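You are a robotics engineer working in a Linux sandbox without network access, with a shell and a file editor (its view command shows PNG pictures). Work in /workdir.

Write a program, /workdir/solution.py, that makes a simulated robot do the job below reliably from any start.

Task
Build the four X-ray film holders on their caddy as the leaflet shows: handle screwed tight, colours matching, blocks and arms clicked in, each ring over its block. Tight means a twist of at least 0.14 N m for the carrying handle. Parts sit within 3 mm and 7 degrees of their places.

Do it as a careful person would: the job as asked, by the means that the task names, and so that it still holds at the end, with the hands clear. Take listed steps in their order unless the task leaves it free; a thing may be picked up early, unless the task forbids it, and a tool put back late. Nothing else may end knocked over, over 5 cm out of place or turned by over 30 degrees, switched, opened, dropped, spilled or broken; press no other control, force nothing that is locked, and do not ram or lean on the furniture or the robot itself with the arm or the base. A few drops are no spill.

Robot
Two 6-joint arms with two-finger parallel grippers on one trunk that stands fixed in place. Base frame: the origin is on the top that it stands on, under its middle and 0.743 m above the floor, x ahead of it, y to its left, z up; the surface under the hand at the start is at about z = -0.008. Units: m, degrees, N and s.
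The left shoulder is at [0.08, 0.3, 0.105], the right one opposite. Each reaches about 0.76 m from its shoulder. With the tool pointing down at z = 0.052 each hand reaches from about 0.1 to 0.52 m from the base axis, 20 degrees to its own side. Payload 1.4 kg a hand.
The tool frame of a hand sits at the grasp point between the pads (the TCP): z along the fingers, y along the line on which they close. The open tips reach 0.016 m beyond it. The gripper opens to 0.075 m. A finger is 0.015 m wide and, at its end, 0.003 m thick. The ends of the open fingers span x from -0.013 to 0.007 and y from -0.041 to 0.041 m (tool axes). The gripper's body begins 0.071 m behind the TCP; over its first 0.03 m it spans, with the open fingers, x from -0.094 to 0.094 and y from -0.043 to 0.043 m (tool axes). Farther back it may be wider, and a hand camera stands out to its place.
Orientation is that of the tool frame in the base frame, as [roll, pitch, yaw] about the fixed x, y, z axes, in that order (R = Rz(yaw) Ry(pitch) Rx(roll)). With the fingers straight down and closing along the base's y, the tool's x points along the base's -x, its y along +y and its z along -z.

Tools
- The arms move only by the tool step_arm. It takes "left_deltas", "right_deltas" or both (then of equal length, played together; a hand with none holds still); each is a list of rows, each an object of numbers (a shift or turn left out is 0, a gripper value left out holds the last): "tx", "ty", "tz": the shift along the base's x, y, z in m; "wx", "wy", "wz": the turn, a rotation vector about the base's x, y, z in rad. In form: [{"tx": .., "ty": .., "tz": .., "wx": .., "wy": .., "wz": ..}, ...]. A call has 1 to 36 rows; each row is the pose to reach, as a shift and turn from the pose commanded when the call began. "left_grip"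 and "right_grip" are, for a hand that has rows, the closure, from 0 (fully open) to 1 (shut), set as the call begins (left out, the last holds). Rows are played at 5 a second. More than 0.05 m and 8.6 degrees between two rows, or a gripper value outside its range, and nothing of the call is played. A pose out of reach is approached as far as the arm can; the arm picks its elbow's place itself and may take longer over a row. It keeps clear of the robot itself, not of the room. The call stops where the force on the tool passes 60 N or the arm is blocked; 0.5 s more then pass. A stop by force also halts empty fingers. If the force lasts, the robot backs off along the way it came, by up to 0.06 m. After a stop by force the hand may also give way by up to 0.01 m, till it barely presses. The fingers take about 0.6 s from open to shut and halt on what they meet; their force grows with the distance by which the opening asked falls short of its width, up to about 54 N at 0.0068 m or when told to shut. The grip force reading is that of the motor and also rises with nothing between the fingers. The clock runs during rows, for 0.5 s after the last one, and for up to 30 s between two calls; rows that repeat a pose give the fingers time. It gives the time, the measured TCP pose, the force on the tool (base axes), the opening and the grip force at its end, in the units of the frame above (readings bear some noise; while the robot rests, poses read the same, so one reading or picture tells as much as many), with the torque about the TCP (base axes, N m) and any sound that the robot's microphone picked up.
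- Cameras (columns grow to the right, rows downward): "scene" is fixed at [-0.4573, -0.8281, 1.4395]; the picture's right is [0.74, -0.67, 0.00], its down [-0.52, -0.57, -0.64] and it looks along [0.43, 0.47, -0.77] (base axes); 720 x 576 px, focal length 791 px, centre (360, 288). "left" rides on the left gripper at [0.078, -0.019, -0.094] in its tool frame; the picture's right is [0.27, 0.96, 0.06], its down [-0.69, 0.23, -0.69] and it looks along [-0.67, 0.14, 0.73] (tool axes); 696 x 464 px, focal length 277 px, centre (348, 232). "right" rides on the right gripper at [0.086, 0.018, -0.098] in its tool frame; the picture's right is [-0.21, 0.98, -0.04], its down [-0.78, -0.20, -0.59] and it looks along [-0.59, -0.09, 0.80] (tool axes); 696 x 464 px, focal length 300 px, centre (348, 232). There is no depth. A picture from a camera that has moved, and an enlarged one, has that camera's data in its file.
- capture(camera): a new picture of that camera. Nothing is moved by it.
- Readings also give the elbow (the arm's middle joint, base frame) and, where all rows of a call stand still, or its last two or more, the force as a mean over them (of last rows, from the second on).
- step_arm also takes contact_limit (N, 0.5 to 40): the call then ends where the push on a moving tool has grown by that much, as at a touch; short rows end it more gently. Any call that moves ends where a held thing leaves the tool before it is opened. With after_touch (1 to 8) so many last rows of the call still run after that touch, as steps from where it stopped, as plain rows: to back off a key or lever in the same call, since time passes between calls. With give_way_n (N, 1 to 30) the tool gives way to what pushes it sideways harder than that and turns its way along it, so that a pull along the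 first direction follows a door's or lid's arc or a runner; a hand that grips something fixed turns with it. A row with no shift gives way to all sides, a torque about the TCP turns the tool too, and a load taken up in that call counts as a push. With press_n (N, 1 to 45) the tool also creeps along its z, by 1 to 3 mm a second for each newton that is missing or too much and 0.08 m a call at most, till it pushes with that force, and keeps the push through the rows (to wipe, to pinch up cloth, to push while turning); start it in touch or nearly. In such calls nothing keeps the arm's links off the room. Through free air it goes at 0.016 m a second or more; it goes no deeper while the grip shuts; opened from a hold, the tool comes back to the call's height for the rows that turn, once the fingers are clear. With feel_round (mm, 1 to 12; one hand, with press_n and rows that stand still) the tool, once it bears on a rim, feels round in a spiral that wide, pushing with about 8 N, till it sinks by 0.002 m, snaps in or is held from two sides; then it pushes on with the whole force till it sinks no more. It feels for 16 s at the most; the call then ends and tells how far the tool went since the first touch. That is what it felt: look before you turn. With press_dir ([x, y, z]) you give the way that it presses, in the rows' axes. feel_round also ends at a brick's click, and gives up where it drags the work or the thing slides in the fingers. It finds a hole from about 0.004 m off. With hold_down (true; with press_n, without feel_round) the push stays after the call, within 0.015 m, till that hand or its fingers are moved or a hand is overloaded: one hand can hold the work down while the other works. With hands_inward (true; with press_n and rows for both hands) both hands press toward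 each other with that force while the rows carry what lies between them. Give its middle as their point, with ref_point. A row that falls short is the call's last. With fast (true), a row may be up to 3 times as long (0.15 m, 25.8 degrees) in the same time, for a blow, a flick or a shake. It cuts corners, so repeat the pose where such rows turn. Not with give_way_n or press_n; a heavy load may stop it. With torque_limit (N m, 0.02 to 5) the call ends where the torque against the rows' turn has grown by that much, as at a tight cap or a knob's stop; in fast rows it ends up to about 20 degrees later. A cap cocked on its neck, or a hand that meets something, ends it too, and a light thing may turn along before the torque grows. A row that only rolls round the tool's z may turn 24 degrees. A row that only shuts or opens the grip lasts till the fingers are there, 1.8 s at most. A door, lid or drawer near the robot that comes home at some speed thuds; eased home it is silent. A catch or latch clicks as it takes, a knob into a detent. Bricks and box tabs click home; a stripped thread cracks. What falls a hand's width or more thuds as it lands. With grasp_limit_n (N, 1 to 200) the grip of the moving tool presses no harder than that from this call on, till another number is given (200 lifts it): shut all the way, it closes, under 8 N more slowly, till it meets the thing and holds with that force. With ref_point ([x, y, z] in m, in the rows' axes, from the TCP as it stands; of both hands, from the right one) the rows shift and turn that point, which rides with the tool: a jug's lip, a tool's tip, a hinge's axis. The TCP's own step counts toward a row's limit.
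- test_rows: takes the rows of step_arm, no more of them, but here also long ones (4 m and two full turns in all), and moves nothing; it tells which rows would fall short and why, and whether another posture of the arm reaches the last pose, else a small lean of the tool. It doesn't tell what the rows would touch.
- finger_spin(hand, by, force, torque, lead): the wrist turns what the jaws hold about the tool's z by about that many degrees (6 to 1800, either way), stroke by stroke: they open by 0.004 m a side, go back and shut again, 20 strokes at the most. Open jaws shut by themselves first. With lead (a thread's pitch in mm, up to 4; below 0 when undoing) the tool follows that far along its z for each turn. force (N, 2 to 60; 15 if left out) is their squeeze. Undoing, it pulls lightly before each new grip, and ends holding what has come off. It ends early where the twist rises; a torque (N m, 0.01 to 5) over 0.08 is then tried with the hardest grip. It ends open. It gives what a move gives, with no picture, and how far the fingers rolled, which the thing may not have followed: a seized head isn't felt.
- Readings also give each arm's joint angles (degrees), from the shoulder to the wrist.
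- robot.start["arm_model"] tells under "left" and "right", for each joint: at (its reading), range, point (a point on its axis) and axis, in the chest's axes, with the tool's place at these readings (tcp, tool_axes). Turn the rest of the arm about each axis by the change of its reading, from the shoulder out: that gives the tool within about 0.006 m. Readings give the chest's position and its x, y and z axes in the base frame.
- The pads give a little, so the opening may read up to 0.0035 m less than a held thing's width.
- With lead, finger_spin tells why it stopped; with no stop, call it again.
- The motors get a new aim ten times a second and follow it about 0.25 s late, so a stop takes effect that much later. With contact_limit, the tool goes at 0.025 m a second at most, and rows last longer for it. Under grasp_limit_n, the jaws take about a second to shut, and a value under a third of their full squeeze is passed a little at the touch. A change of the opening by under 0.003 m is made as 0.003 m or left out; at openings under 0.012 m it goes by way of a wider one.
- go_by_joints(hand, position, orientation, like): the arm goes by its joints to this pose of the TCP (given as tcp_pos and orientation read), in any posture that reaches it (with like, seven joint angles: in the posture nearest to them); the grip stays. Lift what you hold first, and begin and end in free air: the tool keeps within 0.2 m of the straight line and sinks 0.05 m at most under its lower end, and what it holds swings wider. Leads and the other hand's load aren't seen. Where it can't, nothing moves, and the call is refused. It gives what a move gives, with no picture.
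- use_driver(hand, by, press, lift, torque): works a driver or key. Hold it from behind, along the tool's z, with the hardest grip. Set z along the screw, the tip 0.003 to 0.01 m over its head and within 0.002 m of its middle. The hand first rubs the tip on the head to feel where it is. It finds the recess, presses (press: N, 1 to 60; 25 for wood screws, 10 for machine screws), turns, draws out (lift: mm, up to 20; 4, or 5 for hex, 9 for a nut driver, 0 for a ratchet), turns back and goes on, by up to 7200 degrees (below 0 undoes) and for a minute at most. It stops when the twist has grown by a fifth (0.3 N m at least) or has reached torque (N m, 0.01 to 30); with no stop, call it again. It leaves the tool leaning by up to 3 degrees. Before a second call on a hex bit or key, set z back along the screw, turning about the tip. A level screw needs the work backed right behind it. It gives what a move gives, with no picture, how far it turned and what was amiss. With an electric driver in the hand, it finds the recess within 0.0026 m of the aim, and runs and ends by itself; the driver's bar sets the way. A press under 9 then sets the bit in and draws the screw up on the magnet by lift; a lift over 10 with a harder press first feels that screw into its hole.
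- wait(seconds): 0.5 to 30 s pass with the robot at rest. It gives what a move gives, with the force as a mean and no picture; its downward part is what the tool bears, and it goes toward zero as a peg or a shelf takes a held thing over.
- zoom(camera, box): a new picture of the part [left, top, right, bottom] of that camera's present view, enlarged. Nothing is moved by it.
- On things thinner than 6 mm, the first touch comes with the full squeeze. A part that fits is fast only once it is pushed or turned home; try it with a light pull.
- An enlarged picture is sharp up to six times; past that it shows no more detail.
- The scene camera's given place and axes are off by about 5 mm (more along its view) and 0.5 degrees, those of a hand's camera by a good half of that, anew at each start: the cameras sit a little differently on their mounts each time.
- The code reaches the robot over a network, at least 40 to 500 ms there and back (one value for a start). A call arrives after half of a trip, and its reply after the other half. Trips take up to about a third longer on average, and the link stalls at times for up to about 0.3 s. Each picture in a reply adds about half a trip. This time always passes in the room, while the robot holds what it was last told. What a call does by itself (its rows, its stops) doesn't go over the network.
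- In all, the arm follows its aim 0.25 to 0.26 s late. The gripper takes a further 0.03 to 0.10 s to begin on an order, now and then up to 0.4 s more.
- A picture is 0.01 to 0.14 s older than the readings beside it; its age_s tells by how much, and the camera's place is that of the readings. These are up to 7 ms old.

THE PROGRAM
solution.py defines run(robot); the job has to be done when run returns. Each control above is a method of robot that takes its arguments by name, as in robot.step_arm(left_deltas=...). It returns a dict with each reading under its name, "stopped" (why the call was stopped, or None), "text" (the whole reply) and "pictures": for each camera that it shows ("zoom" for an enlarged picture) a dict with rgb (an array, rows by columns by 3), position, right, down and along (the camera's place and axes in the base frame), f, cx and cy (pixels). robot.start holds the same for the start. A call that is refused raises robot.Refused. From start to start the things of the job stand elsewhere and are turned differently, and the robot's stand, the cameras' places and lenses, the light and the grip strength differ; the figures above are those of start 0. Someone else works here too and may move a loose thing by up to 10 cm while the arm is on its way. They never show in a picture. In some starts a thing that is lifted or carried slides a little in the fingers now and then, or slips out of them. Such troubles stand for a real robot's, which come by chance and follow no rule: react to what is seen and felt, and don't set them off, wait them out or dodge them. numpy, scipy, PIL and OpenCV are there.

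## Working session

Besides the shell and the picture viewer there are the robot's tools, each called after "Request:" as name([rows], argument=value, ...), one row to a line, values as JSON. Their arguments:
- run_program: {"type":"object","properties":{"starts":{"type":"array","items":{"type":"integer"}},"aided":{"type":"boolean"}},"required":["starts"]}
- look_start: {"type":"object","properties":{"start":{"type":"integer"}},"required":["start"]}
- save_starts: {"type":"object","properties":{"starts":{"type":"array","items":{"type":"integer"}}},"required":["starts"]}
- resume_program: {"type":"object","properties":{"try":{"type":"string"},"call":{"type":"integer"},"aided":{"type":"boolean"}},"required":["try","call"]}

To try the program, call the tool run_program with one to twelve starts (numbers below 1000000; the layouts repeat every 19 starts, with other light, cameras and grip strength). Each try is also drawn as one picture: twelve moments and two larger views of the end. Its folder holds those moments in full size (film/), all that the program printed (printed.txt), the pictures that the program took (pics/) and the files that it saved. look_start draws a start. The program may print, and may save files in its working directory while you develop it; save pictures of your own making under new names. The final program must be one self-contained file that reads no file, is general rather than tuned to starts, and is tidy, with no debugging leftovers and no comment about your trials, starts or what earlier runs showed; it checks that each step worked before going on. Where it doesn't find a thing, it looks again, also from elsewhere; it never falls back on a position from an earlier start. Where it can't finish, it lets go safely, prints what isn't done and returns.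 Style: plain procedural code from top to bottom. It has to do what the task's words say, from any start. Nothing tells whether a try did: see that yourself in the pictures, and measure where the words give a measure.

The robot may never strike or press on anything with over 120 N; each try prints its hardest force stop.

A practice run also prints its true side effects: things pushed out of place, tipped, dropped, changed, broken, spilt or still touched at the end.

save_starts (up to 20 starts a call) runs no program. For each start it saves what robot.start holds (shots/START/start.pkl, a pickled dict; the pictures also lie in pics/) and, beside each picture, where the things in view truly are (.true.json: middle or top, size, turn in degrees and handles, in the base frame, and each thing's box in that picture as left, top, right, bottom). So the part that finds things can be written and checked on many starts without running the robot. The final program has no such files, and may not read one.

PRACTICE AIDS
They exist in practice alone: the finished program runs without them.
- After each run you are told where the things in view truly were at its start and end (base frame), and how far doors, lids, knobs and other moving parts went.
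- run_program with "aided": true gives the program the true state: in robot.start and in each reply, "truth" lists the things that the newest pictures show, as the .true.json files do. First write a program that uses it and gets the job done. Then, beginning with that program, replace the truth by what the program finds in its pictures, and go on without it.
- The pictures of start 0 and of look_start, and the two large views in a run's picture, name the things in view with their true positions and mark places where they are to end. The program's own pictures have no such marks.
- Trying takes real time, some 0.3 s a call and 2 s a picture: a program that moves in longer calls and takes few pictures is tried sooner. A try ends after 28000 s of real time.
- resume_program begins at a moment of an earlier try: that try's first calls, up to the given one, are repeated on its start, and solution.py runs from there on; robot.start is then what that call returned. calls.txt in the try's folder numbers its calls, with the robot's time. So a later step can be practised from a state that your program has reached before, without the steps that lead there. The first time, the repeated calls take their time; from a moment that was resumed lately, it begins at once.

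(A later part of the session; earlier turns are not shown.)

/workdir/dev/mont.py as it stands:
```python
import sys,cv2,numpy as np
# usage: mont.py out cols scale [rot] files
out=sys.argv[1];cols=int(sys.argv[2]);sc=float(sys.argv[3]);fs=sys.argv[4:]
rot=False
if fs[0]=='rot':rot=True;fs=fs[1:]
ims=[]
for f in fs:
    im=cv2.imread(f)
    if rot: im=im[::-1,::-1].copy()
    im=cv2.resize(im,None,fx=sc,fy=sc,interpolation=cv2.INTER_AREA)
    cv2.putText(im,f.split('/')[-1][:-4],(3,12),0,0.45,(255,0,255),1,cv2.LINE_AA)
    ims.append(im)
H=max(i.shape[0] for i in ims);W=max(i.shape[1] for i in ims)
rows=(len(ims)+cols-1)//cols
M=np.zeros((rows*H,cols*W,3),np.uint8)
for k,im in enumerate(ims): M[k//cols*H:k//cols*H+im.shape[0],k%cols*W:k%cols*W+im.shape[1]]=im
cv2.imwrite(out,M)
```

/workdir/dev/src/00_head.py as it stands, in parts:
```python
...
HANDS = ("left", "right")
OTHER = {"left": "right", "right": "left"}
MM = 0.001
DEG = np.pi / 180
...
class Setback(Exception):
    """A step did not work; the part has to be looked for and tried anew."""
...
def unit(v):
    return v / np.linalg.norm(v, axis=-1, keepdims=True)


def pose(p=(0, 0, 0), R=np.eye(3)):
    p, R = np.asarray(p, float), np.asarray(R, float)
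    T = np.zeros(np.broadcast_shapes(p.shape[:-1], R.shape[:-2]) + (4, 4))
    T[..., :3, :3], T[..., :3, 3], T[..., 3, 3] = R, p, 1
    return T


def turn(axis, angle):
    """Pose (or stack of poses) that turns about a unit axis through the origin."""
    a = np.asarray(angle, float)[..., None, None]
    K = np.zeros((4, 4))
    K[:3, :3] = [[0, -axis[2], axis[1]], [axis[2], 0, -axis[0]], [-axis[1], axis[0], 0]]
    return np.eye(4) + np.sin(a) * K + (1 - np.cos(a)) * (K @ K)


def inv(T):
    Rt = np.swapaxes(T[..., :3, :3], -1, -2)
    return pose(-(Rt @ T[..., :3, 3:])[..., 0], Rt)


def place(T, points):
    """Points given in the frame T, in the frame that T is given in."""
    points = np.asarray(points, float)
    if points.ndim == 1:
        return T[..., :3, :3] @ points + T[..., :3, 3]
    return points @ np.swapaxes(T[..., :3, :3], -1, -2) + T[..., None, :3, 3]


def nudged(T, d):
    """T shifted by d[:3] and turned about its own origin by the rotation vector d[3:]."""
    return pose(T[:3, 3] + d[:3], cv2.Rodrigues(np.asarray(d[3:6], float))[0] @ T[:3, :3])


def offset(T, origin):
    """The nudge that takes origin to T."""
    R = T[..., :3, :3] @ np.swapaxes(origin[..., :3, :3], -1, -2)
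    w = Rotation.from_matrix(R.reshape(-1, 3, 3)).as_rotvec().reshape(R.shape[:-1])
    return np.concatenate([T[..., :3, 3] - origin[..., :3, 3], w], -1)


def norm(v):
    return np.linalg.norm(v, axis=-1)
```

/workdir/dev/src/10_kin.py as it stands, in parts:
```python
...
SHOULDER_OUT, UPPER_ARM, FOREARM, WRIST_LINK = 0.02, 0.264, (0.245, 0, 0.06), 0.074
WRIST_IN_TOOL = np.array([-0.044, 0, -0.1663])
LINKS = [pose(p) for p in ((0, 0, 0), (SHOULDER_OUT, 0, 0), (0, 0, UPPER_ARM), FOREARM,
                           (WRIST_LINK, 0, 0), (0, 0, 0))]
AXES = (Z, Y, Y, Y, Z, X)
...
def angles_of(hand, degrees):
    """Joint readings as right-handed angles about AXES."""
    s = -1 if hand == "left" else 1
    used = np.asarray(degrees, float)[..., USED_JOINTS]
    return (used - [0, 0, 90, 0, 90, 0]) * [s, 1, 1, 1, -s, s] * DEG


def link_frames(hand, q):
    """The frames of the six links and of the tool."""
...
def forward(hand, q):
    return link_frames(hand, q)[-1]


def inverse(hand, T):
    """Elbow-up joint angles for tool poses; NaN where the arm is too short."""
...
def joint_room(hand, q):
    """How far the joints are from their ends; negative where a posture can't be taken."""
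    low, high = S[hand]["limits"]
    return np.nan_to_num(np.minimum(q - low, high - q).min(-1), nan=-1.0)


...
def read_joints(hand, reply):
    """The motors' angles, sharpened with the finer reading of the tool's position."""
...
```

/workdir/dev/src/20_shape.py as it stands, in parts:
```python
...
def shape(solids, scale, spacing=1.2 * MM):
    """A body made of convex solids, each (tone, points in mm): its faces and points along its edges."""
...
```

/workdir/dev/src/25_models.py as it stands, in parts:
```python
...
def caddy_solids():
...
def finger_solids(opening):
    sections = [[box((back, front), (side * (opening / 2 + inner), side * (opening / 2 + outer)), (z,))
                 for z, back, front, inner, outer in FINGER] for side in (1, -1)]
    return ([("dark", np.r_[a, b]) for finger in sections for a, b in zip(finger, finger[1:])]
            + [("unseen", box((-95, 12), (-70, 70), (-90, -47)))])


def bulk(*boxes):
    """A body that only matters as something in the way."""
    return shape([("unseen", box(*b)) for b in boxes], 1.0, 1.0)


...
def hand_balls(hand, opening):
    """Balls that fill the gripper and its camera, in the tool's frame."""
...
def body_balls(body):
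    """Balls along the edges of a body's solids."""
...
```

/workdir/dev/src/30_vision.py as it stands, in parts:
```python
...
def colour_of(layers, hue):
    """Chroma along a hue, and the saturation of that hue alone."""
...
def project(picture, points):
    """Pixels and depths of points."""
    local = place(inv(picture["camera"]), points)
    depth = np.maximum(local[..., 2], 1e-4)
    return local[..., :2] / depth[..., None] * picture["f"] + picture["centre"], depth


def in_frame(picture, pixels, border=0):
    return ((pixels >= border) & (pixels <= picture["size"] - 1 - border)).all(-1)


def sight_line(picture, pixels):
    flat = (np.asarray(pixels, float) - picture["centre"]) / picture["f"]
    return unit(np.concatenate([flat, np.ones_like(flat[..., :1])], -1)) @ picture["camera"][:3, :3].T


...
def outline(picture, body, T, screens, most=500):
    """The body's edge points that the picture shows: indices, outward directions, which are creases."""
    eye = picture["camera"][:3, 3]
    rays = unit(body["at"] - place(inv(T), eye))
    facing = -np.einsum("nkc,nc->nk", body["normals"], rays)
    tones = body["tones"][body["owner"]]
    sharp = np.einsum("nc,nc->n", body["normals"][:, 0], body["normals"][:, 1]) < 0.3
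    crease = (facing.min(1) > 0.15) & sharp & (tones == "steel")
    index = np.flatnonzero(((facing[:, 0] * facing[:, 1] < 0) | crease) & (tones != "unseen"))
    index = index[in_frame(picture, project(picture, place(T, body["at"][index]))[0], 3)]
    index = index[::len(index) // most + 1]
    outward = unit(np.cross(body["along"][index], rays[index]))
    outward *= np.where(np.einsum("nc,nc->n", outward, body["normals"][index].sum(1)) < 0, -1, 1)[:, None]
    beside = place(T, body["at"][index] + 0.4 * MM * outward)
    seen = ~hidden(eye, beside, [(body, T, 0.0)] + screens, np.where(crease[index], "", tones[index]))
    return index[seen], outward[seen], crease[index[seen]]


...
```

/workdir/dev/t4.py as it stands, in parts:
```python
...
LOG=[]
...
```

View /tmp/m.png

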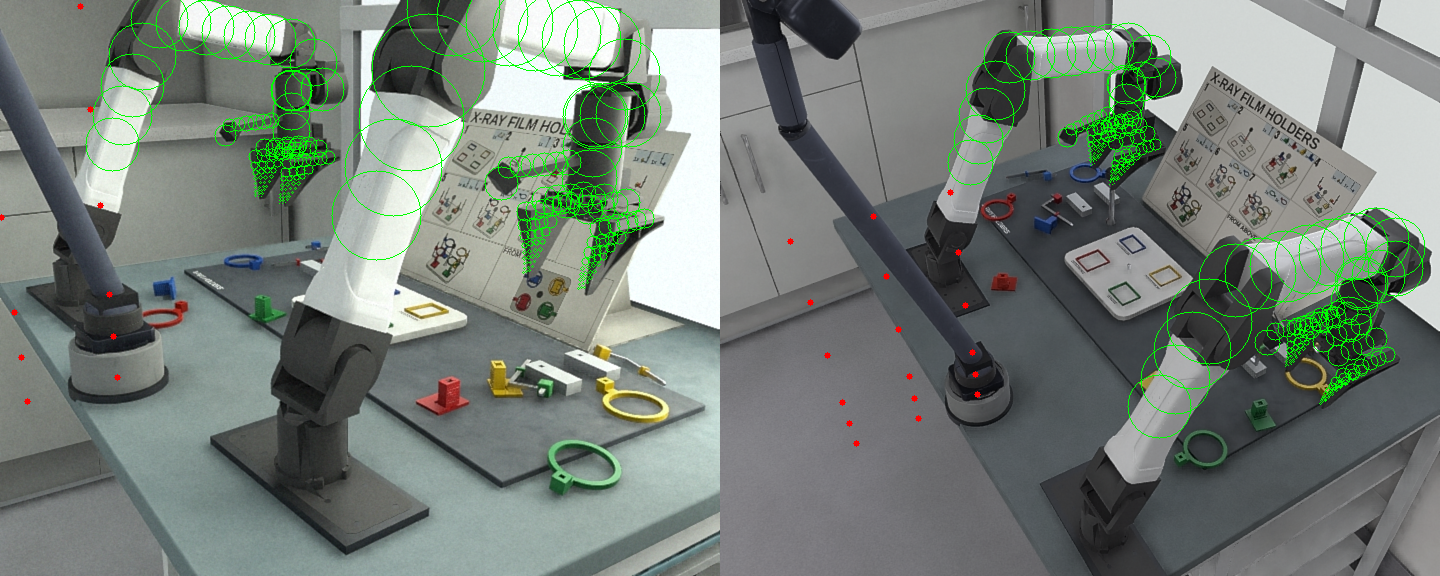

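```bash
cd /workdir/dev; python3 - <<'E'
import re
p='src/00_head.py';s=open(p).read()
s=s.replace('''    return pose(T[:3, 3] + d[:3], cv2.Rodrigues(np.asarray(d[3:6], float))[0] @ T[:3, :3])''','''    d = np.asarray(d, float)
    return pose(T[..., :3, 3] + d[..., :3], Rotation.from_rotvec(d[..., 3:]).as_matrix() @ T[..., :3, :3])''')
s=s.replace('''S = {}  ''','''DICE = np.random.default_rng(0)
S = {}  ''')
s=s.replace('''def norm(v):''','''def raised(T, height):
    return pose(np.multiply.outer(height, Z)) @ T


def norm(v):''')
open(p,'w').write(s)
p='src/10_kin.py';s=open(p).read()
s+='''def slip_terms(hand, q):
    """What makes a joint differ from its motor: a fixed offset, and the give under the arm's weight."""
    frames = link_frames(hand, q)
    middle = place(frames[-1], HAND_MIDDLE)
    levers = np.stack([np.cross(F[..., :3, :3] @ a, middle - F[..., :3, 3])[..., 2] for F, a in zip(frames, AXES)], -1)
    return np.stack([np.ones_like(levers), levers], -2)


def slip(hand, q):
    return (slip_terms(hand, q) * S[hand]["slips"]).sum(-2)


'''
s=s.replace('''LINKS = [''','''HAND_MIDDLE = np.array([-0.04, 0, -0.11])
LINKS = [''',1)
open(p,'w').write(s)
E
cat > src/40_room.py <<'E'
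# ---------------------------------------------------------------- the room

FAR = 30 * MM           # gaps are not told apart beyond this
TRAVEL_GAP = 10 * MM


def add_thing(name, body, T, **facts):
    S["things"][name] = dict(name=name, body=body, T=T, **facts)
    return S["things"][name]


def arm_bulk(hand, links=(1, 2, 3, 6)):
    frames = link_frames(hand, S[hand]["q"])
    return [(LINK_BULK[k], frames[k]) for k in links]


def standing(skip=()):
    """Body and pose of everything whose place is known."""
    return [(t["body"], t["T"]) for t in S["things"].values() if t["T"] is not None and t["name"] not in skip]


def gaps_to(obstacles, centres, radii):
    """The least gap between each set of balls and the obstacles."""
    least = np.full(len(centres), FAR)
    flat, radii = centres.reshape(-1, 3), np.broadcast_to(radii, centres.shape[:2]).ravel()
    order = np.argsort(flat[:, 2] - radii)
    flat, radii, owner = flat[order], radii[order], order // centres.shape[1]
    bottoms = flat[:, 2] - radii
    for body, T in obstacles:
        count = np.searchsorted(bottoms, place(T, body["points"])[:, 2].max() + FAR)
        apart = flat[:count] - place(T, body["middle"])
        near = np.flatnonzero(np.einsum("nc,nc->n", apart, apart) < (body["radius"] + radii[:count] + FAR) ** 2)
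        if len(near):
            local = place(inv(T), flat[near]).astype(np.float32)
            gap = np.full(len(near), np.inf)
            for low, high in zip(body["low"].astype(np.float32), body["high"].astype(np.float32)):
                out = np.maximum(low - local, local - high)
                beyond = np.maximum(out, 0)
                deepest = np.maximum(np.maximum(out[:, 0], out[:, 1]), out[:, 2])
                gap = np.minimum(gap, np.sqrt(np.einsum("nc,nc->n", beyond, beyond)) + np.minimum(deepest, 0))
            np.minimum.at(least, owner[near], gap - radii[near])
    return least


def tool_balls(hand, opening, load=None):
    """The hand's balls, the larger the farther they lie from the fingertips, and those of a load (body, pose)."""
    balls = hand_balls(hand, opening)
    balls[:, 3] += 0.03 * norm(balls[:, :3] - 0.01 * Z)
    if load is not None:
        carried = body_balls(load[0])
        balls = np.r_[balls, np.c_[place(load[1], carried[:, :3]), carried[:, 3]]]
    return balls


def clearance(hand, q, balls, obstacles):
    """For each posture, the least gap between the arm and the obstacles or its own upper arm."""
    if len(q) > 500:
        return np.concatenate([clearance(hand, q[i:i + 500], balls, obstacles) for i in range(0, len(q), 500)])
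    frames = link_frames(hand, q)
    parts = [(k, b + [0, 0, 0, 8 * MM]) for k, b in LINK_BALLS.items()] + [(6, balls)]
    centres = np.concatenate([place(frames[k], b[:, :3]) for k, b in parts], 1)
    gaps = gaps_to(obstacles, centres, np.concatenate([b[:, 3] for _, b in parts]))
    by_arm = place(inv(frames[1]) @ frames[6], balls[:, :3])
    by_arm[..., 2] -= np.clip(by_arm[..., 2], -0.1, UPPER_ARM)
    return np.minimum(gaps, (norm(by_arm) - balls[:, 3]).min(-1, initial=1) - 0.06)


def postures(hand, T):
    """Joint angles for tool poses, and how much room each leaves to the joints' ends and to a straight elbow."""
    q = inverse(hand, T)
    return q, joint_room(hand, q - S[hand]["slips"][0])


def effort(a, b):
    """About the seconds that a move between two postures takes."""
    return norm((a - b) * [2.2, 2.0, 1.6, 1.4, 1.4, 1.3])


def floor_under(points, skip=()):
    """The height of the table, the board or the caddy under each point."""
    height = np.full(len(points), -1.0)
    for name in {"table", "board", "caddy"} - set(skip):
        body, T = S["things"][name]["body"], S["things"][name]["T"]
        local = place(inv(T), points)[:, :2]
        over = ((local > body["low"][0, :2]) & (local < body["high"][0, :2])).all(1)
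        height = np.where(over, np.maximum(height, T[2, 3]), height)
    return height


def route(hand, goal, balls, obstacles):
    """Postures to pass on a clear way to the goal, or None."""
    start = S[hand]["q"]
    ends = np.minimum(clearance(hand, np.array([start, goal]), balls, obstacles) - 1.5 * MM, TRAVEL_GAP)

    def clear(a, b):
        a, b = np.broadcast_arrays(np.atleast_2d(a), np.atleast_2d(b))
        good = np.ones(len(a), bool)
        for spacing in (0.5, 0.07):
            legs = [np.linspace(a[i], b[i], int(effort(a[i], b[i]) / spacing) + 3)[1:-1] for i in np.flatnonzero(good)]
            if legs:
                q, leg = np.concatenate(legs), np.repeat(np.flatnonzero(good), [len(l) for l in legs])
                need = np.minimum(ends[0] + 0.02 * effort(q, start), ends[1] + 0.02 * effort(q, goal))
                good[leg[clearance(hand, q, balls, obstacles) < np.minimum(need, TRAVEL_GAP + 4 * MM)]] = False
        return good

    if clear(start, goal)[0]:
        return [goal]
    trees = [[[start]], [[goal]]]
    for spread in (0.15, 0.3, 0.15, 0.5, 0.3, 0.7):
        for tree, other in (trees, trees[::-1]):
            stems = [tree[i] for i in DICE.integers(len(tree), size=60)]
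            roots = np.array([stem[-1] for stem in stems])
            lifted = inverse(hand, raised(forward(hand, roots), DICE.uniform(0.01, 0.1, 60)))
            lifted = np.where(np.isnan(lifted).any(1, keepdims=True), roots - [0, 0.1, 0.1, 0.15, 0, 0], lifted)
            pull = DICE.uniform(-0.5, 0.8, (60, 1)).clip(0) * (other[0][0] - roots)
            tips = lifted + pull + spread * DICE.uniform(0, 1, (60, 1)) * DICE.normal([0, -0.5, -0.5, -0.5, 0, 0], 1, (60, 6))
            usable = np.flatnonzero(joint_room(hand, tips - S[hand]["slips"][0]) > 0)[:30]
            tree += [stems[i] + [tips[i]] for i in usable[clear(roots[usable], tips[usable])]]
        ways = [a + b[::-1] for a in trees[0] for b in trees[1]]
        joints = [(a[-1], b[-1]) for a in trees[0] for b in trees[1]]
        lengths = np.array([effort(np.array(w[1:]), np.array(w[:-1])).sum() + 0.2 * len(w) for w in ways])
        order = np.argsort(lengths * DICE.uniform(1, 1 + spread, len(ways)))
        for batch in (order[:12], order[12:60]):
            if len(batch):
                open_ways = batch[clear(*np.array([joints[i] for i in batch]).swapaxes(0, 1))]
                if len(open_ways):
                    return ways[min(open_ways, key=lambda i: lengths[i])][1:]
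    return None


E
cat > src/50_motion.py <<'E'
# ---------------------------------------------------------------- moving

FULL_OPENING = 0.075
TRAIL = np.array([0.6, 1.0, 1.0, 0.8, 0.8, 0.7]) * DEG      # how far a free joint may rest from its command


def read_arms(reply):
    S["reply"] = reply
    for hand in HANDS:
        arm = S[hand]
        arm["motors"] = read_joints(hand, reply)
        arm["q"] = arm["motors"] + slip(hand, arm["motors"])
        arm["opening"] = reply[hand + "_opening"]


def tool_pose(hand):
    return forward(hand, S[hand]["q"])


def play(hand, path, opening=None, **options):
    """Plays postures as rows. Returns the last reply."""
    arm = S[hand]
    path = np.array(path)
    path = path - slip(hand, path - slip(hand, path))
    if opening is not None:
        options[hand + "_grip"] = float(np.clip(1 - opening / FULL_OPENING, 0, 1))
    for first in range(0, len(path), 36):
        piece = path[first:first + 36]
        rows = offset(forward(hand, piece), forward(hand, arm["command"]))
        options[hand + "_deltas"] = [dict(zip(("tx", "ty", "tz", "wx", "wy", "wz"), row)) for row in rows.tolist()]
        read_arms(S["robot"].step_arm(**options))
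        arm["command"] = arm["motors"] if S["reply"]["stopped"] else piece[-1]
        if S["reply"]["stopped"]:
            break
    return S["reply"]


def commanded(hand):
    return S[hand]["command"] + slip(hand, S[hand]["command"])


def paced(hand, corners, step):
    """Postures along a way from the commanded one, slowing toward each corner."""
    path, a = [], commanded(hand)
    for b in corners:
        fine = np.linspace(a, b, 41)
        T = forward(hand, fine)
        moves = offset(T[1:], T[:-1])
        load = np.maximum(norm(moves[:, :3]) / step, norm(moves[:, 3:]) / (8 * DEG))
        load = np.r_[0, np.cumsum(np.maximum(load, np.abs(b - a).max() / 40 / (10 * DEG)))]
        marks = np.linspace(0, load[-1], int(load[-1]) + 2)[1:]
        marks = np.r_[0.4 * marks[0], marks[:-1], marks[-1] - 0.3 * marks[0], marks[-1]]
        path += [a + (b - a) * share for share in np.interp(marks, load, np.linspace(0, 1, 41))]
        a = b
    return path


def rest_in_air(hand):
    """In free air the command lies close to the reading; a wider gap means that the arm was held up."""
    arm = S[hand]
    behind = arm["command"] - arm["motors"]
    if S["reply"]["stopped"] or np.abs(behind).max() > 6 * DEG:
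        raise Setback("the %s arm did not get where it was sent" % hand)
    arm["command"] = arm["motors"] + np.clip(behind, -TRAIL, TRAIL)


def moving_balls(hand, opening=None):
    held = S[hand]["held"]
    return tool_balls(hand, S[hand]["opening"] if opening is None else opening, held and (held["body"], held["in_hand"]))


def in_the_way(hand, skip=()):
    return standing(skip) + arm_bulk(OTHER[hand])


def travel(hand, goal, opening=None):
    """Goes to a posture through free air."""
    balls = np.r_[moving_balls(hand), moving_balls(hand, opening)] if opening else moving_balls(hand)
    corners = route(hand, goal, balls, in_the_way(hand))
    if corners is None:
        raise Setback("no clear way for the %s arm" % hand)
    play(hand, paced(hand, corners, 0.035), opening)
    rest_in_air(hand)


def resting_posture(hand):
    return np.array([0.3 * np.sign(S[hand]["base"][1]), -0.15, -0.15, 1.1, 0, 0])


def park(hand):
    if effort(S[hand]["q"], resting_posture(hand)) > 0.4:
        travel(hand, resting_posture(hand))


E
cat > src/60_look.py <<'E'
# ---------------------------------------------------------------- looking

def camera_pose(shot):
    axes = np.array([shot["right"], shot["down"], shot["along"]]).T
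    return pose(shot["position"], Rotation.from_matrix(axes).as_matrix())


def lens(hand, q=None):
    """The hand camera's wide view, without a picture."""
    return dict(S[hand]["lens"], camera=forward(hand, S[hand]["q"] if q is None else q) @ S[hand]["mount"])


def photograph(hand, points=None, margin=0.0):
    """A picture from a hand camera, enlarged round the points if some are given."""
    view, enlargement = lens(hand), 1
    if points is not None:
        pixels, depth = project(view, points)
        rim = margin * view["f"] / np.median(depth)
        low, high = np.clip([pixels.min(0) - rim, pixels.max(0) + rim], 0, view["size"])
        enlargement = min((view["size"] / (high - low + 1)).min(), 6)
    if enlargement < 1.15:
        return prepared(S["robot"].capture(camera=hand)["pictures"][hand], view["camera"])
    span = view["size"] / enlargement
    corner = np.clip((low + high - span) / 2, 0, view["size"] - span)
    frame = [int(round(v)) for v in np.r_[corner, corner + span]]
    return prepared(S["robot"].zoom(camera=hand, box=frame)["pictures"]["zoom"], view["camera"])


def screens_for(hand, skip=(), q=None, swell=1.5 * MM):
    """Everything that may hide a thing from a hand's camera."""
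    frames = link_frames(hand, S[hand]["q"] if q is None else q)
    screens = [(body, T, swell) for body, T in standing(tuple(skip) + ("table", "board", "unknown", "leaflet"))]
    screens += [(body, T, 0.0) for body, T in arm_bulk(OTHER[hand]) + [(LINK_BULK[1], frames[1])]]
    screens.append((shape(finger_solids(S[hand]["opening"] / MM), 1.0, 1.0), frames[6], 1.2 * MM))
    held = S[hand]["held"]
    if held and held["name"] not in skip:
        screens.append((held["body"], frames[6] @ held["in_hand"], 1.0 * MM))
    return screens


def viewpoints(hand, target, distances, slopes, count=4000):
    """Reachable postures whose camera has the target in the free half of its picture."""
    view = dict(S[hand]["lens"], camera=pose())
    rays = sight_line(view, DICE.uniform([0.35, 0.18], [0.65, 0.32], (count, 2)) * view["size"])
    aim = Rotation.from_rotvec(unit(np.cross(rays, Z)) * np.arccos(rays[:, 2:])).as_matrix()
    heading, roll = DICE.uniform(-np.pi, np.pi, (2, count))
    cameras = (pose(target) @ turn(Z, heading) @ turn(Y, (90 + DICE.uniform(*slopes, count)) * DEG)
               @ turn(Z, roll) @ pose(-DICE.uniform(*distances, (count, 1)) * Z, aim))
    q, room = postures(hand, cameras @ inv(S[hand]["mount"]))
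    return q[room > 3 * DEG]


def colour_mask(picture, colour):
    return (colour_of(picture["layers"], HUES[colour])[1] > 0.36).astype(np.uint8)


def coloured_points(body, count):
    """Points on a body's coloured solids, and their colours."""
    index = np.flatnonzero(np.isin(body["tones"][body["owner"]], list(HUES)))
    index = np.random.default_rng(0).permutation(index)[:count]
    return body["at"][index], body["tones"][body["owner"][index]]


def colour_distances(picture, colours):
    return {c: cv2.distanceTransform(1 - colour_mask(picture, c), cv2.DIST_L2, 3) for c in set(colours)}


def off_colour(picture, distances, points, colours, T, limit):
    """For each pose, how far the points lie from patches of their colours, on average."""
    pixels, depth = project(picture, place(T, points))
    inside = in_frame(picture, pixels)
    column, row = np.clip(pixels + 0.5, 0, picture["size"] - 1).astype(int).transpose(2, 0, 1)
    far = np.zeros(depth.shape)
    for colour, image in distances.items():
        far[:, colours == colour] = image[row[:, colours == colour], column[:, colours == colour]]
    return np.where(inside, np.minimum(far * depth / picture["f"], limit), 0.7 * limit).mean(1)


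def annealed(cost, T, spread, rounds=8):
    """The pose of least cost near T, by ever narrower random tries."""
    for k in range(rounds):
        tries = np.r_[[T], nudged(T, DICE.normal(size=(400, 6)) * spread * 0.68 ** k)]
        T = tries[cost(tries).argmin()]
    return T


def search_caddy(picture, T, span, swing):
    """The pose within span and swing of T that puts the caddy's pockets on their colours."""
    points, colours = coloured_points(S["things"]["caddy"]["body"], 64)
    distances = colour_distances(picture, colours)
    steps = np.arange(-span, span + MM, 0.012)
    grid = np.array(list(itertools.product(steps, steps, [0], [0], [0], np.arange(-swing, swing + DEG, 10 * DEG))))
    tries = nudged(T, grid)
    T = tries[off_colour(picture, distances, points, colours, tries, 0.025).argmin()]
    return annealed(lambda tries: off_colour(picture, distances, points, colours, tries, 0.012), T,
                    [0.008, 0.008, 0.01, 0.03, 0.03, 0.06])


E
cat > d_cal.py <<'E'
import pickle,time
def setup(robot):
    S.update(robot=robot, things={}, scale=0.965)
    start=robot.start
    for hand in HANDS:
        m=start['arm_model'][hand];shot=start['pictures'][hand]
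        ends=np.sort(angles_of(hand,np.array(m['range']).T),0)
        ends[0,2]=max(ends[0,2],-62*DEG);ends[:,4]=np.clip(ends[:,4],-75*DEG,75*DEG);ends[:,0]=np.clip(ends[:,0],-125*DEG,125*DEG)
        S[hand]=dict(base=np.array(start['chest position'])+[m['point'][0][0],m['point'][0][1],m['point'][1][2]],limits=ends,slips=np.zeros((2,6)),held=None)
    read_arms(start)
    for hand in HANDS:
        shot=start['pictures'][hand];p=prepared(shot,None)
        S[hand].update(command=S[hand]['motors'],mount=inv(tool_pose(hand))@camera_pose(shot),lens={k:p[k] for k in ('f','centre','size')})
        add_thing(hand+' base',bulk(((-50,50),(-110,110),(-20,20)),((-52,52),(-52,52),(0,150))),pose(S[hand]['base']*[1,1,0]))
    add_thing('mast',bulk(((-54,54),(-54,54),(-20,70)),((-200,32),(-32,32),(0,700))),pose())
    add_thing('table',bulk(((-2000,2000),(-2000,2000),(-300,0))),pose())
    add_thing('leaflet',bulk(((0,200),(-290,220),(-10,315))),pose([.46,.05,-.008])@turn(Y,30*DEG))
    add_thing('caddy',shape(caddy_solids(),S['scale']),None)
_prep=prepared
def prepared(shot,cam):
    p=_prep(shot,cam);p['shot']=shot;return p
def run(robot):
    setup(robot);LOG=[];out=open('log.txt','w')
    tr={t['name']:t for t in robot.start['truth']};c=tr['holder caddy'];s=tr['film holder work board']['size'][0]/.8
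    C=pose(c['centre'][:2]+[c['foot_top_z'][0]+.014*s])@turn(Z,(c['yaw']+90)*DEG)
    cad=add_thing('caddy',shape(caddy_solids(),s),C);S['things']['leaflet']['T']=C@pose([.15,0,-.022])@turn(Y,30*DEG)
    add_thing('unknown',bulk(((-2000,2000),(-2000,2000),(-300,55))),pose())
    for n,t in tr.items():
        if ('handle' in n or 'arm' in n) and t['foot_top_z'][1]>.04: add_thing(n,bulk(((-40,40),(-40,40),(0,145))),pose(t['centre'][:2]+[0]))
    for h in HANDS:
        play(h,paced(h,[S[h]['q']-[0,.15,.1,0,0,0]],.03))
    for h in HANDS: park(h)
    for h in HANDS:
        Q=viewpoints(h,C[:3,3],(.17,.33),(35,90));Q=Q[clearance(h,Q,moving_balls(h),in_the_way(h))>.02][:26];Q=list(Q)
        while Q:
            i=int(np.argmin([effort(q,S[h]['q']) for q in Q]));q=Q.pop(i);t0=time.time();before=S[h]['motors']
            try: travel(h,q)
            except Setback as e:
                print(h,e,q/DEG,S['reply']['text'],file=out,flush=True);S[h]['command']=S[h]['motors'];continue
            t1=time.time()
            w=photograph(h);T=search_caddy(w,C,.06,10*DEG);scr=screens_for(h,['caddy'],swell=.005)
            T,sh,_=fit([(w,scr)],cad['body'],T,.008,[.03]*3+[.2]*3)
            z=photograph(h,place(T,cad['body']['points']),.005);T,sh2,I=fit([(z,scr)],cad['body'],T,.003,[.03]*3+[.2]*3)
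            print(h,(q/DEG).round(),'%.2f %.2f'%(sh,sh2),(offset(T,C)*np.repeat([1000,57.3],3)).round(1),'%.1f %.1f'%(t1-t0,time.time()-t1),file=out,flush=True)
            LOG.append(dict(h=h,motors=S[h]['motors'],before=before,cmd=q,cam=z['camera'],T=T,I=I,share=sh2,shot=z['shot'],mount=S[h]['mount'],F=S['reply'][h+'_wrist_force']))
        if h=='left':
            L=place(C,[.24,-.03,.12]);Q=viewpoints(h,L,(.25,.33),(15,45));Q=Q[clearance(h,Q,moving_balls(h),in_the_way(h))>.02]
            d=(forward(h,Q)@S[h]['mount'])[:,:3,3]-L;q=Q[np.argmin(unit(d)[:,0])]
            try: travel(h,q);cv2.imwrite('leaflet.png',photograph(h,L+np.array([[0,.2,0],[0,-.2,0],[.07,0,.13],[-.07,0,-.13]]))['shot']['rgb'][::-1,::-1,::-1])
            except Setback as e: print(e,file=out)
        park(h)
    pickle.dump(dict(LOG=LOG,C=C,s=s,arms={h:{k:S[h][k] for k in('base','limits','mount','lens')} for h in HANDS}),open('log.pkl','wb'))
E
cat > /tmp/a.py <<'E'
exec(open('/workdir/dev/dv.py').read());exec(open('/workdir/dev/d_cal.py').read())
class R: start=pickle.load(open('/workdir/shots/0/start.pkl','rb'))
setup(R)
for h in HANDS:
    print(forward(h,resting_posture(h)),S[h]['limits']/DEG)
    t=time.time();Q=viewpoints(h,np.array([.34,.05,.014]),(.17,.33),(35,90));print(len(Q),time.time()-t)
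    add_thing('unknown',bulk(((-2000,2000),(-2000,2000),(-300,145))),pose())
    c=clearance(h,Q,moving_balls(h),in_the_way(h));print((c>.01).sum(),time.time()-t);Q=Q[c>.01]
    S[h]['q']=resting_posture(h)
    for q in Q[:12]:
        t=time.time();r=route(h,q,moving_balls(h),in_the_way(h));print(r and len(r),round(time.time()-t,2),end='; ');S[h]['q']=q
    S[h]['q']=resting_posture(h)
E
python3 /tmp/a.py
```

```text
[[-0.69 -0.3   0.67  0.38]
 [-0.21  0.96  0.21  0.4 ]
 [-0.7   0.   -0.72  0.29]
 [ 0.    0.    0.    1.  ]] [[-125.  -88.  -62.  -88.  -75. -118.]
 [ 125.  118.   85.   88.   75.  118.]]
959 0.003881692886352539
99 0.030252695083618164
1 0.0; 2 0.03; 2 0.02; 1 0.0; 1 0.0; 1 0.0; 2 0.02; 1 0.0; 1 0.0; 1 0.0; 2 0.03; 1 0.0; [[-0.69  0.3   0.67  0.38]
 [ 0.21  0.96 -0.21 -0.4 ]
 [-0.7   0.   -0.72  0.29]
 [ 0.    0.    0.    1.  ]] [[-125.  -88.  -62.  -88.  -75. -118.]
 [ 125.  118.   85.   88.   75.  118.]]
734 0.003207683563232422
87 0.023051977157592773
1 0.0; 1 0.0; 2 0.04; 2 0.04; 1 0.0; 2 0.04; 2 0.03; 2 0.03; 1 0.0; 2 0.05; 2 0.03; 1 0.0; 
```

```bash
cd /workdir/dev; cat src/*.py d_cal.py > ../solution.py
```

```text
(no output)
```

Request:
run_program(starts=[0,3,8,14], aided=true)

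```text
start 0: the program ran to its end; ended at 195 s after 164 calls; force stops 0; side effects: none; picture: runs/011_start0/film.png
truly, at the start (base frame, m): blue aiming ring middle [0.439, 0.355, 0.007], turned -138.0 degrees; yellow aiming ring middle [0.406, -0.342, 0.007], turned 7.0 degrees; red aiming ring middle [0.178, 0.389, 0.004], turned 93.0 degrees; green aiming ring middle [0.274, -0.374, 0.006], turned -88.0 degrees; carrying handle middle [0.375, 0.196, 0.064], turned 35.0 degrees; blue bite block middle [0.172, 0.293, 0.007], turned 154.0 degrees; blue aiming arm middle [0.472, 0.261, 0.004], turned 175.0 degrees; yellow bite block middle [0.319, -0.224, 0.015], turned -146.0 degrees; yellow aiming arm middle [0.487, -0.374, 0.004], turned 83.0 degrees; red bite block middle [0.27, 0.284, 0.015], turned 26.0 degrees; red aiming arm middle [0.331, 0.423, 0.003], turned -143.0 degrees; green bite block middle [0.075, -0.144, 0.008], turned 168.0 degrees; green aiming arm middle [0.498, -0.241, 0.004], turned -176.0 degrees; holder caddy middle [0.341, 0.046, 0.013], turned -89.0 degrees; film holder work board middle [0.341, 0.019, 0.003], turned -89.0 degrees; leaflet middle [0.605, 0.036, 0.125], turned -88.0 degrees
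truly, at the end (base frame, m): blue aiming ring middle [0.439, 0.355, 0.007], turned -138.0 degrees; yellow aiming ring middle [0.406, -0.342, 0.007], turned 7.0 degrees; red aiming ring middle [0.178, 0.389, 0.004], turned 93.0 degrees; green aiming ring middle [0.274, -0.374, 0.006], turned -88.0 degrees; carrying handle middle [0.375, 0.196, 0.064], turned 35.0 degrees; blue bite block middle [0.172, 0.293, 0.007], turned 154.0 degrees; blue aiming arm middle [0.472, 0.261, 0.004], turned 175.0 degrees; yellow bite block middle [0.319, -0.224, 0.015], turned -146.0 degrees; yellow aiming arm middle [0.487, -0.374, 0.004], turned 83.0 degrees; red bite block middle [0.27, 0.284, 0.015], turned 26.0 degrees; red aiming arm middle [0.331, 0.423, 0.003], turned -143.0 degrees; green bite block middle [0.075, -0.144, 0.008], turned 168.0 degrees; green aiming arm middle [0.498, -0.241, 0.004], turned -176.0 degrees

start 3: the program ran to its end; ended at 177 s after 164 calls; force stops 0; side effects: none; picture: runs/011_start3/film.png
truly, at the start (base frame, m): blue aiming ring middle [0.351, 0.321, 0.007], turned -96.0 degrees; yellow aiming ring middle [0.399, -0.394, 0.007], turned 78.0 degrees; red aiming ring middle [0.132, 0.17, -0.001], turned 21.0 degrees; green aiming ring middle [0.251, -0.444, 0.004], turned -169.0 degrees; carrying handle middle [0.448, 0.112, 0.064], turned -46.0 degrees; blue bite block middle [0.175, 0.26, 0.004], turned -119.0 degrees; blue aiming arm middle [0.537, 0.318, 0.004], turned 69.0 degrees; yellow bite block middle [0.323, -0.29, 0.016], turned 144.0 degrees; yellow aiming arm middle [0.48, -0.337, 0.006], turned -30.0 degrees; red bite block middle [0.243, -0.275, 0.016], turned 90.0 degrees; red aiming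 arm middle [0.417, 0.239, 0.007], turned -106.0 degrees; green bite block middle [0.24, 0.07, 0.016], turned -166.0 degrees; green aiming arm middle [0.367, -0.295, 0.006], turned 117.0 degrees; goods tray middle [0.332, -0.394, -0.119], turned -95.0 degrees; film holder work board middle [0.36, -0.045, 0.004], turned -95.0 degrees; holder caddy middle [0.362, -0.018, 0.013], turned -95.0 degrees
truly, at the end (base frame, m): blue aiming ring middle [0.351, 0.321, 0.007], turned -96.0 degrees; yellow aiming ring middle [0.399, -0.394, 0.007], turned 78.0 degrees; red aiming ring middle [0.132, 0.17, -0.001], turned 21.0 degrees; green aiming ring middle [0.251, -0.444, 0.004], turned -169.0 degrees; carrying handle middle [0.448, 0.112, 0.064], turned -46.0 degrees; blue bite block middle [0.175, 0.26, 0.004], turned -119.0 degrees; blue aiming arm middle [0.537, 0.318, 0.004], turned 69.0 degrees; yellow bite block middle [0.323, -0.29, 0.016], turned 144.0 degrees; yellow aiming arm middle [0.48, -0.337, 0.006], turned -30.0 degrees; red bite block middle [0.243, -0.275, 0.016], turned 90.0 degrees; red aiming arm middle [0.417, 0.239, 0.007], turned -106.0 degrees; green bite block middle [0.24, 0.07, 0.016], turned -166.0 degrees; green aiming arm middle [0.367, -0.295, 0.006], turned 117.0 degrees; goods tray middle [0.332, -0.394, -0.119], turned -95.0 degrees

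start 8: the program ran to its end; ended at 184 s after 164 calls; force stops 0; side effects: none; picture: runs/011_start8/film.png
truly, at the start (base frame, m): blue aiming ring middle [0.451, 0.451, 0.011], turned -40.0 degrees; yellow aiming ring middle [0.489, -0.224, 0.011], turned -88.0 degrees; red aiming ring middle [0.232, 0.432, 0.011], turned 25.0 degrees; green aiming ring middle [0.249, -0.258, 0.011], turned -180.0 degrees; carrying handle middle [0.409, 0.285, 0.068], turned -126.0 degrees; blue bite block middle [0.288, 0.334, 0.016], turned 119.0 degrees; blue aiming arm middle [0.336, 0.501, 0.009], turned -102.0 degrees; yellow bite block middle [0.261, -0.113, 0.02], turned -75.0 degrees; yellow aiming arm middle [0.536, -0.132, 0.008], turned 164.0 degrees; red bite block middle [0.147, 0.227, 0.012], turned 58.0 degrees; red aiming arm middle [0.338, 0.362, 0.011], turned 15.0 degrees; green bite block middle [0.367, -0.252, 0.02], turned 79.0 degrees; green aiming arm middle [0.42, -0.149, 0.058], turned -87.0 degrees; holder caddy middle [0.36, 0.135, 0.017], turned -87.0 degrees; film holder work board middle [0.362, 0.108, 0.008], turned -87.0 degrees; leaflet middle [0.616, 0.123, 0.129], turned -87.0 degrees
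truly, at the end (base frame, m): blue aiming ring middle [0.451, 0.451, 0.011], turned -40.0 degrees; yellow aiming ring middle [0.489, -0.224, 0.011], turned -88.0 degrees; red aiming ring middle [0.232, 0.432, 0.011], turned 25.0 degrees; green aiming ring middle [0.249, -0.258, 0.011], turned -180.0 degrees; carrying handle middle [0.409, 0.285, 0.068], turned -126.0 degrees; blue bite block middle [0.288, 0.334, 0.016], turned 119.0 degrees; blue aiming arm middle [0.336, 0.501, 0.009], turned -102.0 degrees; yellow bite block middle [0.261, -0.113, 0.02], turned -75.0 degrees; yellow aiming arm middle [0.536, -0.132, 0.008], turned 164.0 degrees; red bite block middle [0.147, 0.227, 0.012], turned 58.0 degrees; red aiming arm middle [0.338, 0.362, 0.011], turned 15.0 degrees; green bite block middle [0.367, -0.252, 0.02], turned 79.0 degrees; green aiming arm middle [0.42, -0.149, 0.058], turned -87.0 degrees; holder caddy middle [0.36, 0.135, 0.017], turned -87.0 degrees; film holder work board middle [0.362, 0.108, 0.008], turned -87.0 degrees; leaflet middle [0.616, 0.123, 0.129], turned -87.0 degrees

start 14: the program ran to its end; ended at 216 s after 164 calls; force stops 0; side effects: none; picture: runs/011_start14/film.png
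truly, at the start (base frame, m): blue aiming ring middle [0.425, 0.431, 0.006], turned 158.0 degrees; yellow aiming ring middle [0.443, -0.314, 0.007], turned -93.0 degrees; red aiming ring middle [0.242, 0.356, 0.009], turned 179.0 degrees; green aiming ring middle [0.192, -0.341, 0.009], turned 179.0 degrees; carrying handle middle [0.354, 0.217, 0.066], turned 68.0 degrees; blue bite block middle [0.179, 0.192, 0.014], turned 33.0 degrees; blue aiming arm middle [0.4, 0.277, 0.056], turned -2.0 degrees; yellow bite block middle [0.371, -0.282, 0.018], turned 89.0 degrees; yellow aiming arm middle [0.314, -0.291, 0.01], turned 171.0 degrees; red bite block middle [0.163, 0.253, 0.018], turned 90.0 degrees; red aiming arm middle [0.301, 0.275, 0.01], turned 31.0 degrees; green bite block middle [0.216, -0.204, 0.018], turned 54.0 degrees; green aiming arm middle [0.287, -0.212, 0.01], turned -27.0 degrees; holder caddy middle [0.298, 0.06, 0.015], turned -92.0 degrees; film holder work board middle [0.297, 0.033, 0.006], turned -92.0 degrees; leaflet middle [0.557, 0.016, 0.128], turned -92.0 degrees
truly, at the end (base frame, m): blue aiming ring middle [0.425, 0.431, 0.006], turned 158.0 degrees; yellow aiming ring middle [0.443, -0.314, 0.007], turned -93.0 degrees; red aiming ring middle [0.242, 0.356, 0.009], turned 179.0 degrees; green aiming ring middle [0.192, -0.341, 0.009], turned 179.0 degrees; carrying handle middle [0.354, 0.217, 0.066], turned 68.0 degrees; blue bite block middle [0.179, 0.192, 0.014], turned 33.0 degrees; blue aiming arm middle [0.4, 0.277, 0.056], turned -2.0 degrees; yellow bite block middle [0.371, -0.282, 0.018], turned 89.0 degrees; red bite block middle [0.163, 0.253, 0.018], turned 90.0 degrees; red aiming arm middle [0.301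, 0.275, 0.01], turned 31.0 degrees; green bite block middle [0.216, -0.204, 0.018], turned 54.0 degrees; green aiming arm middle [0.287, -0.212, 0.01], turned -27.0 degrees; holder caddy middle [0.298, 0.06, 0.015], turned -92.0 degrees
```

```bash
cd /workdir/runs; cut -c1-260 011_start3/log.txt | awk 'NR%2==1'; grep -c . 011_*/log.txt; grep -v '^[a-z]* \[' 011_*/log.txt | cut -c1-300 | head; ls -la --time-style=full-iso 011_*/log.pkl; python3 ../dev/mont.py /tmp/m.png 2 1.0 011_*/leaflet.png
```

```text
left [-27.  -6.  17.  44. -26. -31.] 0.85 0.98 [ 1.2 -2.9 -7.9  0.8  0.6 -1. ] 2.0 1.9
left [-32.  -3.  16.  58.  -8. -86.] 0.92 0.93 [-0.3  1.1 -8.7  1.2  1.  -0.9] 1.3 1.7
left [ -75.   18.  -19.   81.   45. -108.] 0.87 0.95 [ 8.7 10.7 -4.5  1.1  0.4 -1.2] 1.1 1.6
left [-67.  32. -42.  84.  12.  -1.] 0.86 0.96 [ 7.8  5.  -6.2  1.   0.1 -0.9] 1.3 2.0
left [-70.  31. -17.  69.  24.  89.] 0.96 0.91 [ 5.3  5.5 -3.4 -0.1  0.7 -0.7] 1.1 1.8
left [-62.  14. -17.  79.   7.  68.] 0.77 0.99 [ 0.4  3.4 -6.   1.9  0.7 -1. ] 1.0 1.7
left [-71.   3.   6.  59.  16.  43.] 0.80 0.97 [ 5.9  3.  -7.2  1.4  0.3 -0.5] 1.3 1.9
left [-40.   4.  20.  48. -35.  86.] 0.96 0.98 [-1.2 -1.9 -5.   0.5  1.1 -0.8] 1.3 1.9
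left [-53.   0.  12.  57.  -2. 106.] 0.88 0.96 [-0.8  2.  -7.3  1.7  1.  -1.2] 1.0 1.6
left [-67.  14.   6.  60.  16. 112.] 0.92 0.92 [ 2.   3.8 -5.6  0.8  0.6 -1. ] 1.2 1.8
left [-64.  20.   3.  47.  18.  92.] 0.93 0.96 [ 4.8  3.8 -5.8  1.8  0.7 -0.6] 1.1 1.6
left [-42.   0.  12.  43.  -5.  -9.] 0.92 0.96 [ 4.2  0.3 -6.9  1.   0.6 -0.7] 3.1 1.7
left [-36.  14.  -7.  61. -33.  23.] 0.94 0.99 [ 0.5 -1.7 -3.8  0.7  0.8 -0.8] 1.5 1.9
right [ 30. -24.  27.  51.  18. -10.] 0.90 0.98 [ 2.4  4.4 -7.7 -0.3  1.2 -1.4] 2.3 1.6
right [ 40. -27.  32.  62.   5.  99.] 0.70 0.93 [  6.   -2.  -11.8  -0.1   0.5  -1.4] 1.7 1.5
right [ 26.   7.   2.  65.  19. 112.] 0.82 0.96 [ 0.  -0.  -7.1  0.5  1.5 -1.2] 1.1 1.6
right [18. 11. -4. 73. 26. 82.] 0.79 0.99 [ 0.7  0.6 -5.6 -1.1  1.3 -1.5] 1.2 1.7
right [15. 21. -8. 64. 31. 83.] 0.91 0.95 [ 0.9  1.9 -4.7 -1.2  1.5 -1.5] 1.5 1.4
right [ 45.  16.   0.  70. -16.  82.] 0.97 0.93 [ 5.3 -4.7 -5.1  0.1  0.4 -1.6] 1.6 1.4
right [ 37.  25. -28.  82.  -4.  -4.] 0.96 0.94 [ 3.3 -1.3 -4.2 -1.1  0.8 -1.8] 1.3 1.8
right [  66.   36.  -21.   76.  -28. -104.] 0.94 0.98 [ 2.  -4.4 -3.6  0.9  0.1 -1.1] 2.0 1.7
right [  45.   22.   -8.   81.    8. -101.] 0.99 0.89 [-1.5 -5.7 -5.1 -1.1  0.8 -1.8] 1.3 2.1
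right [  49.   12.    2.   75.   -3. -103.] 0.98 0.91 [ 2.  -4.6 -5.8 -1.1  0.2 -1.7] 1.2 1.4
right [  67.    5.   22.   55.  -30. -105.] 0.97 0.89 [ 4.6 -2.6 -5.2 -1.  -0.7 -1.6] 1.2 1.4
right [ 49.  -6.  16.  51.  -3. -37.] 0.95 0.97 [ 3.5 -1.1 -5.6 -0.8  0.8 -2. ] 1.4 1.6
right [ 32.   8.  11.  50.  27. -68.] 0.99 0.97 [-0.1  1.5 -4.9 -0.7  1.4 -1.5] 1.7 1.5
011_start0/log.txt:52
011_start14/log.txt:52
011_start3/log.txt:52
011_start8/log.txt:52
-rw-r--r-- 1 agent agent 50445691 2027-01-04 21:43:56.913333439 +0000 011_start0/log.pkl
-rw-r--r-- 1 agent agent 50445691 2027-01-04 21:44:12.945334025 +0000 011_start14/log.pkl
-rw-r--r-- 1 agent agent 50445691 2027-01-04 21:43:40.877332853 +0000 011_start3/log.pkl
-rw-r--r-- 1 agent agent 50445691 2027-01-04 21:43:55.413333385 +0000 011_start8/log.pkl
```

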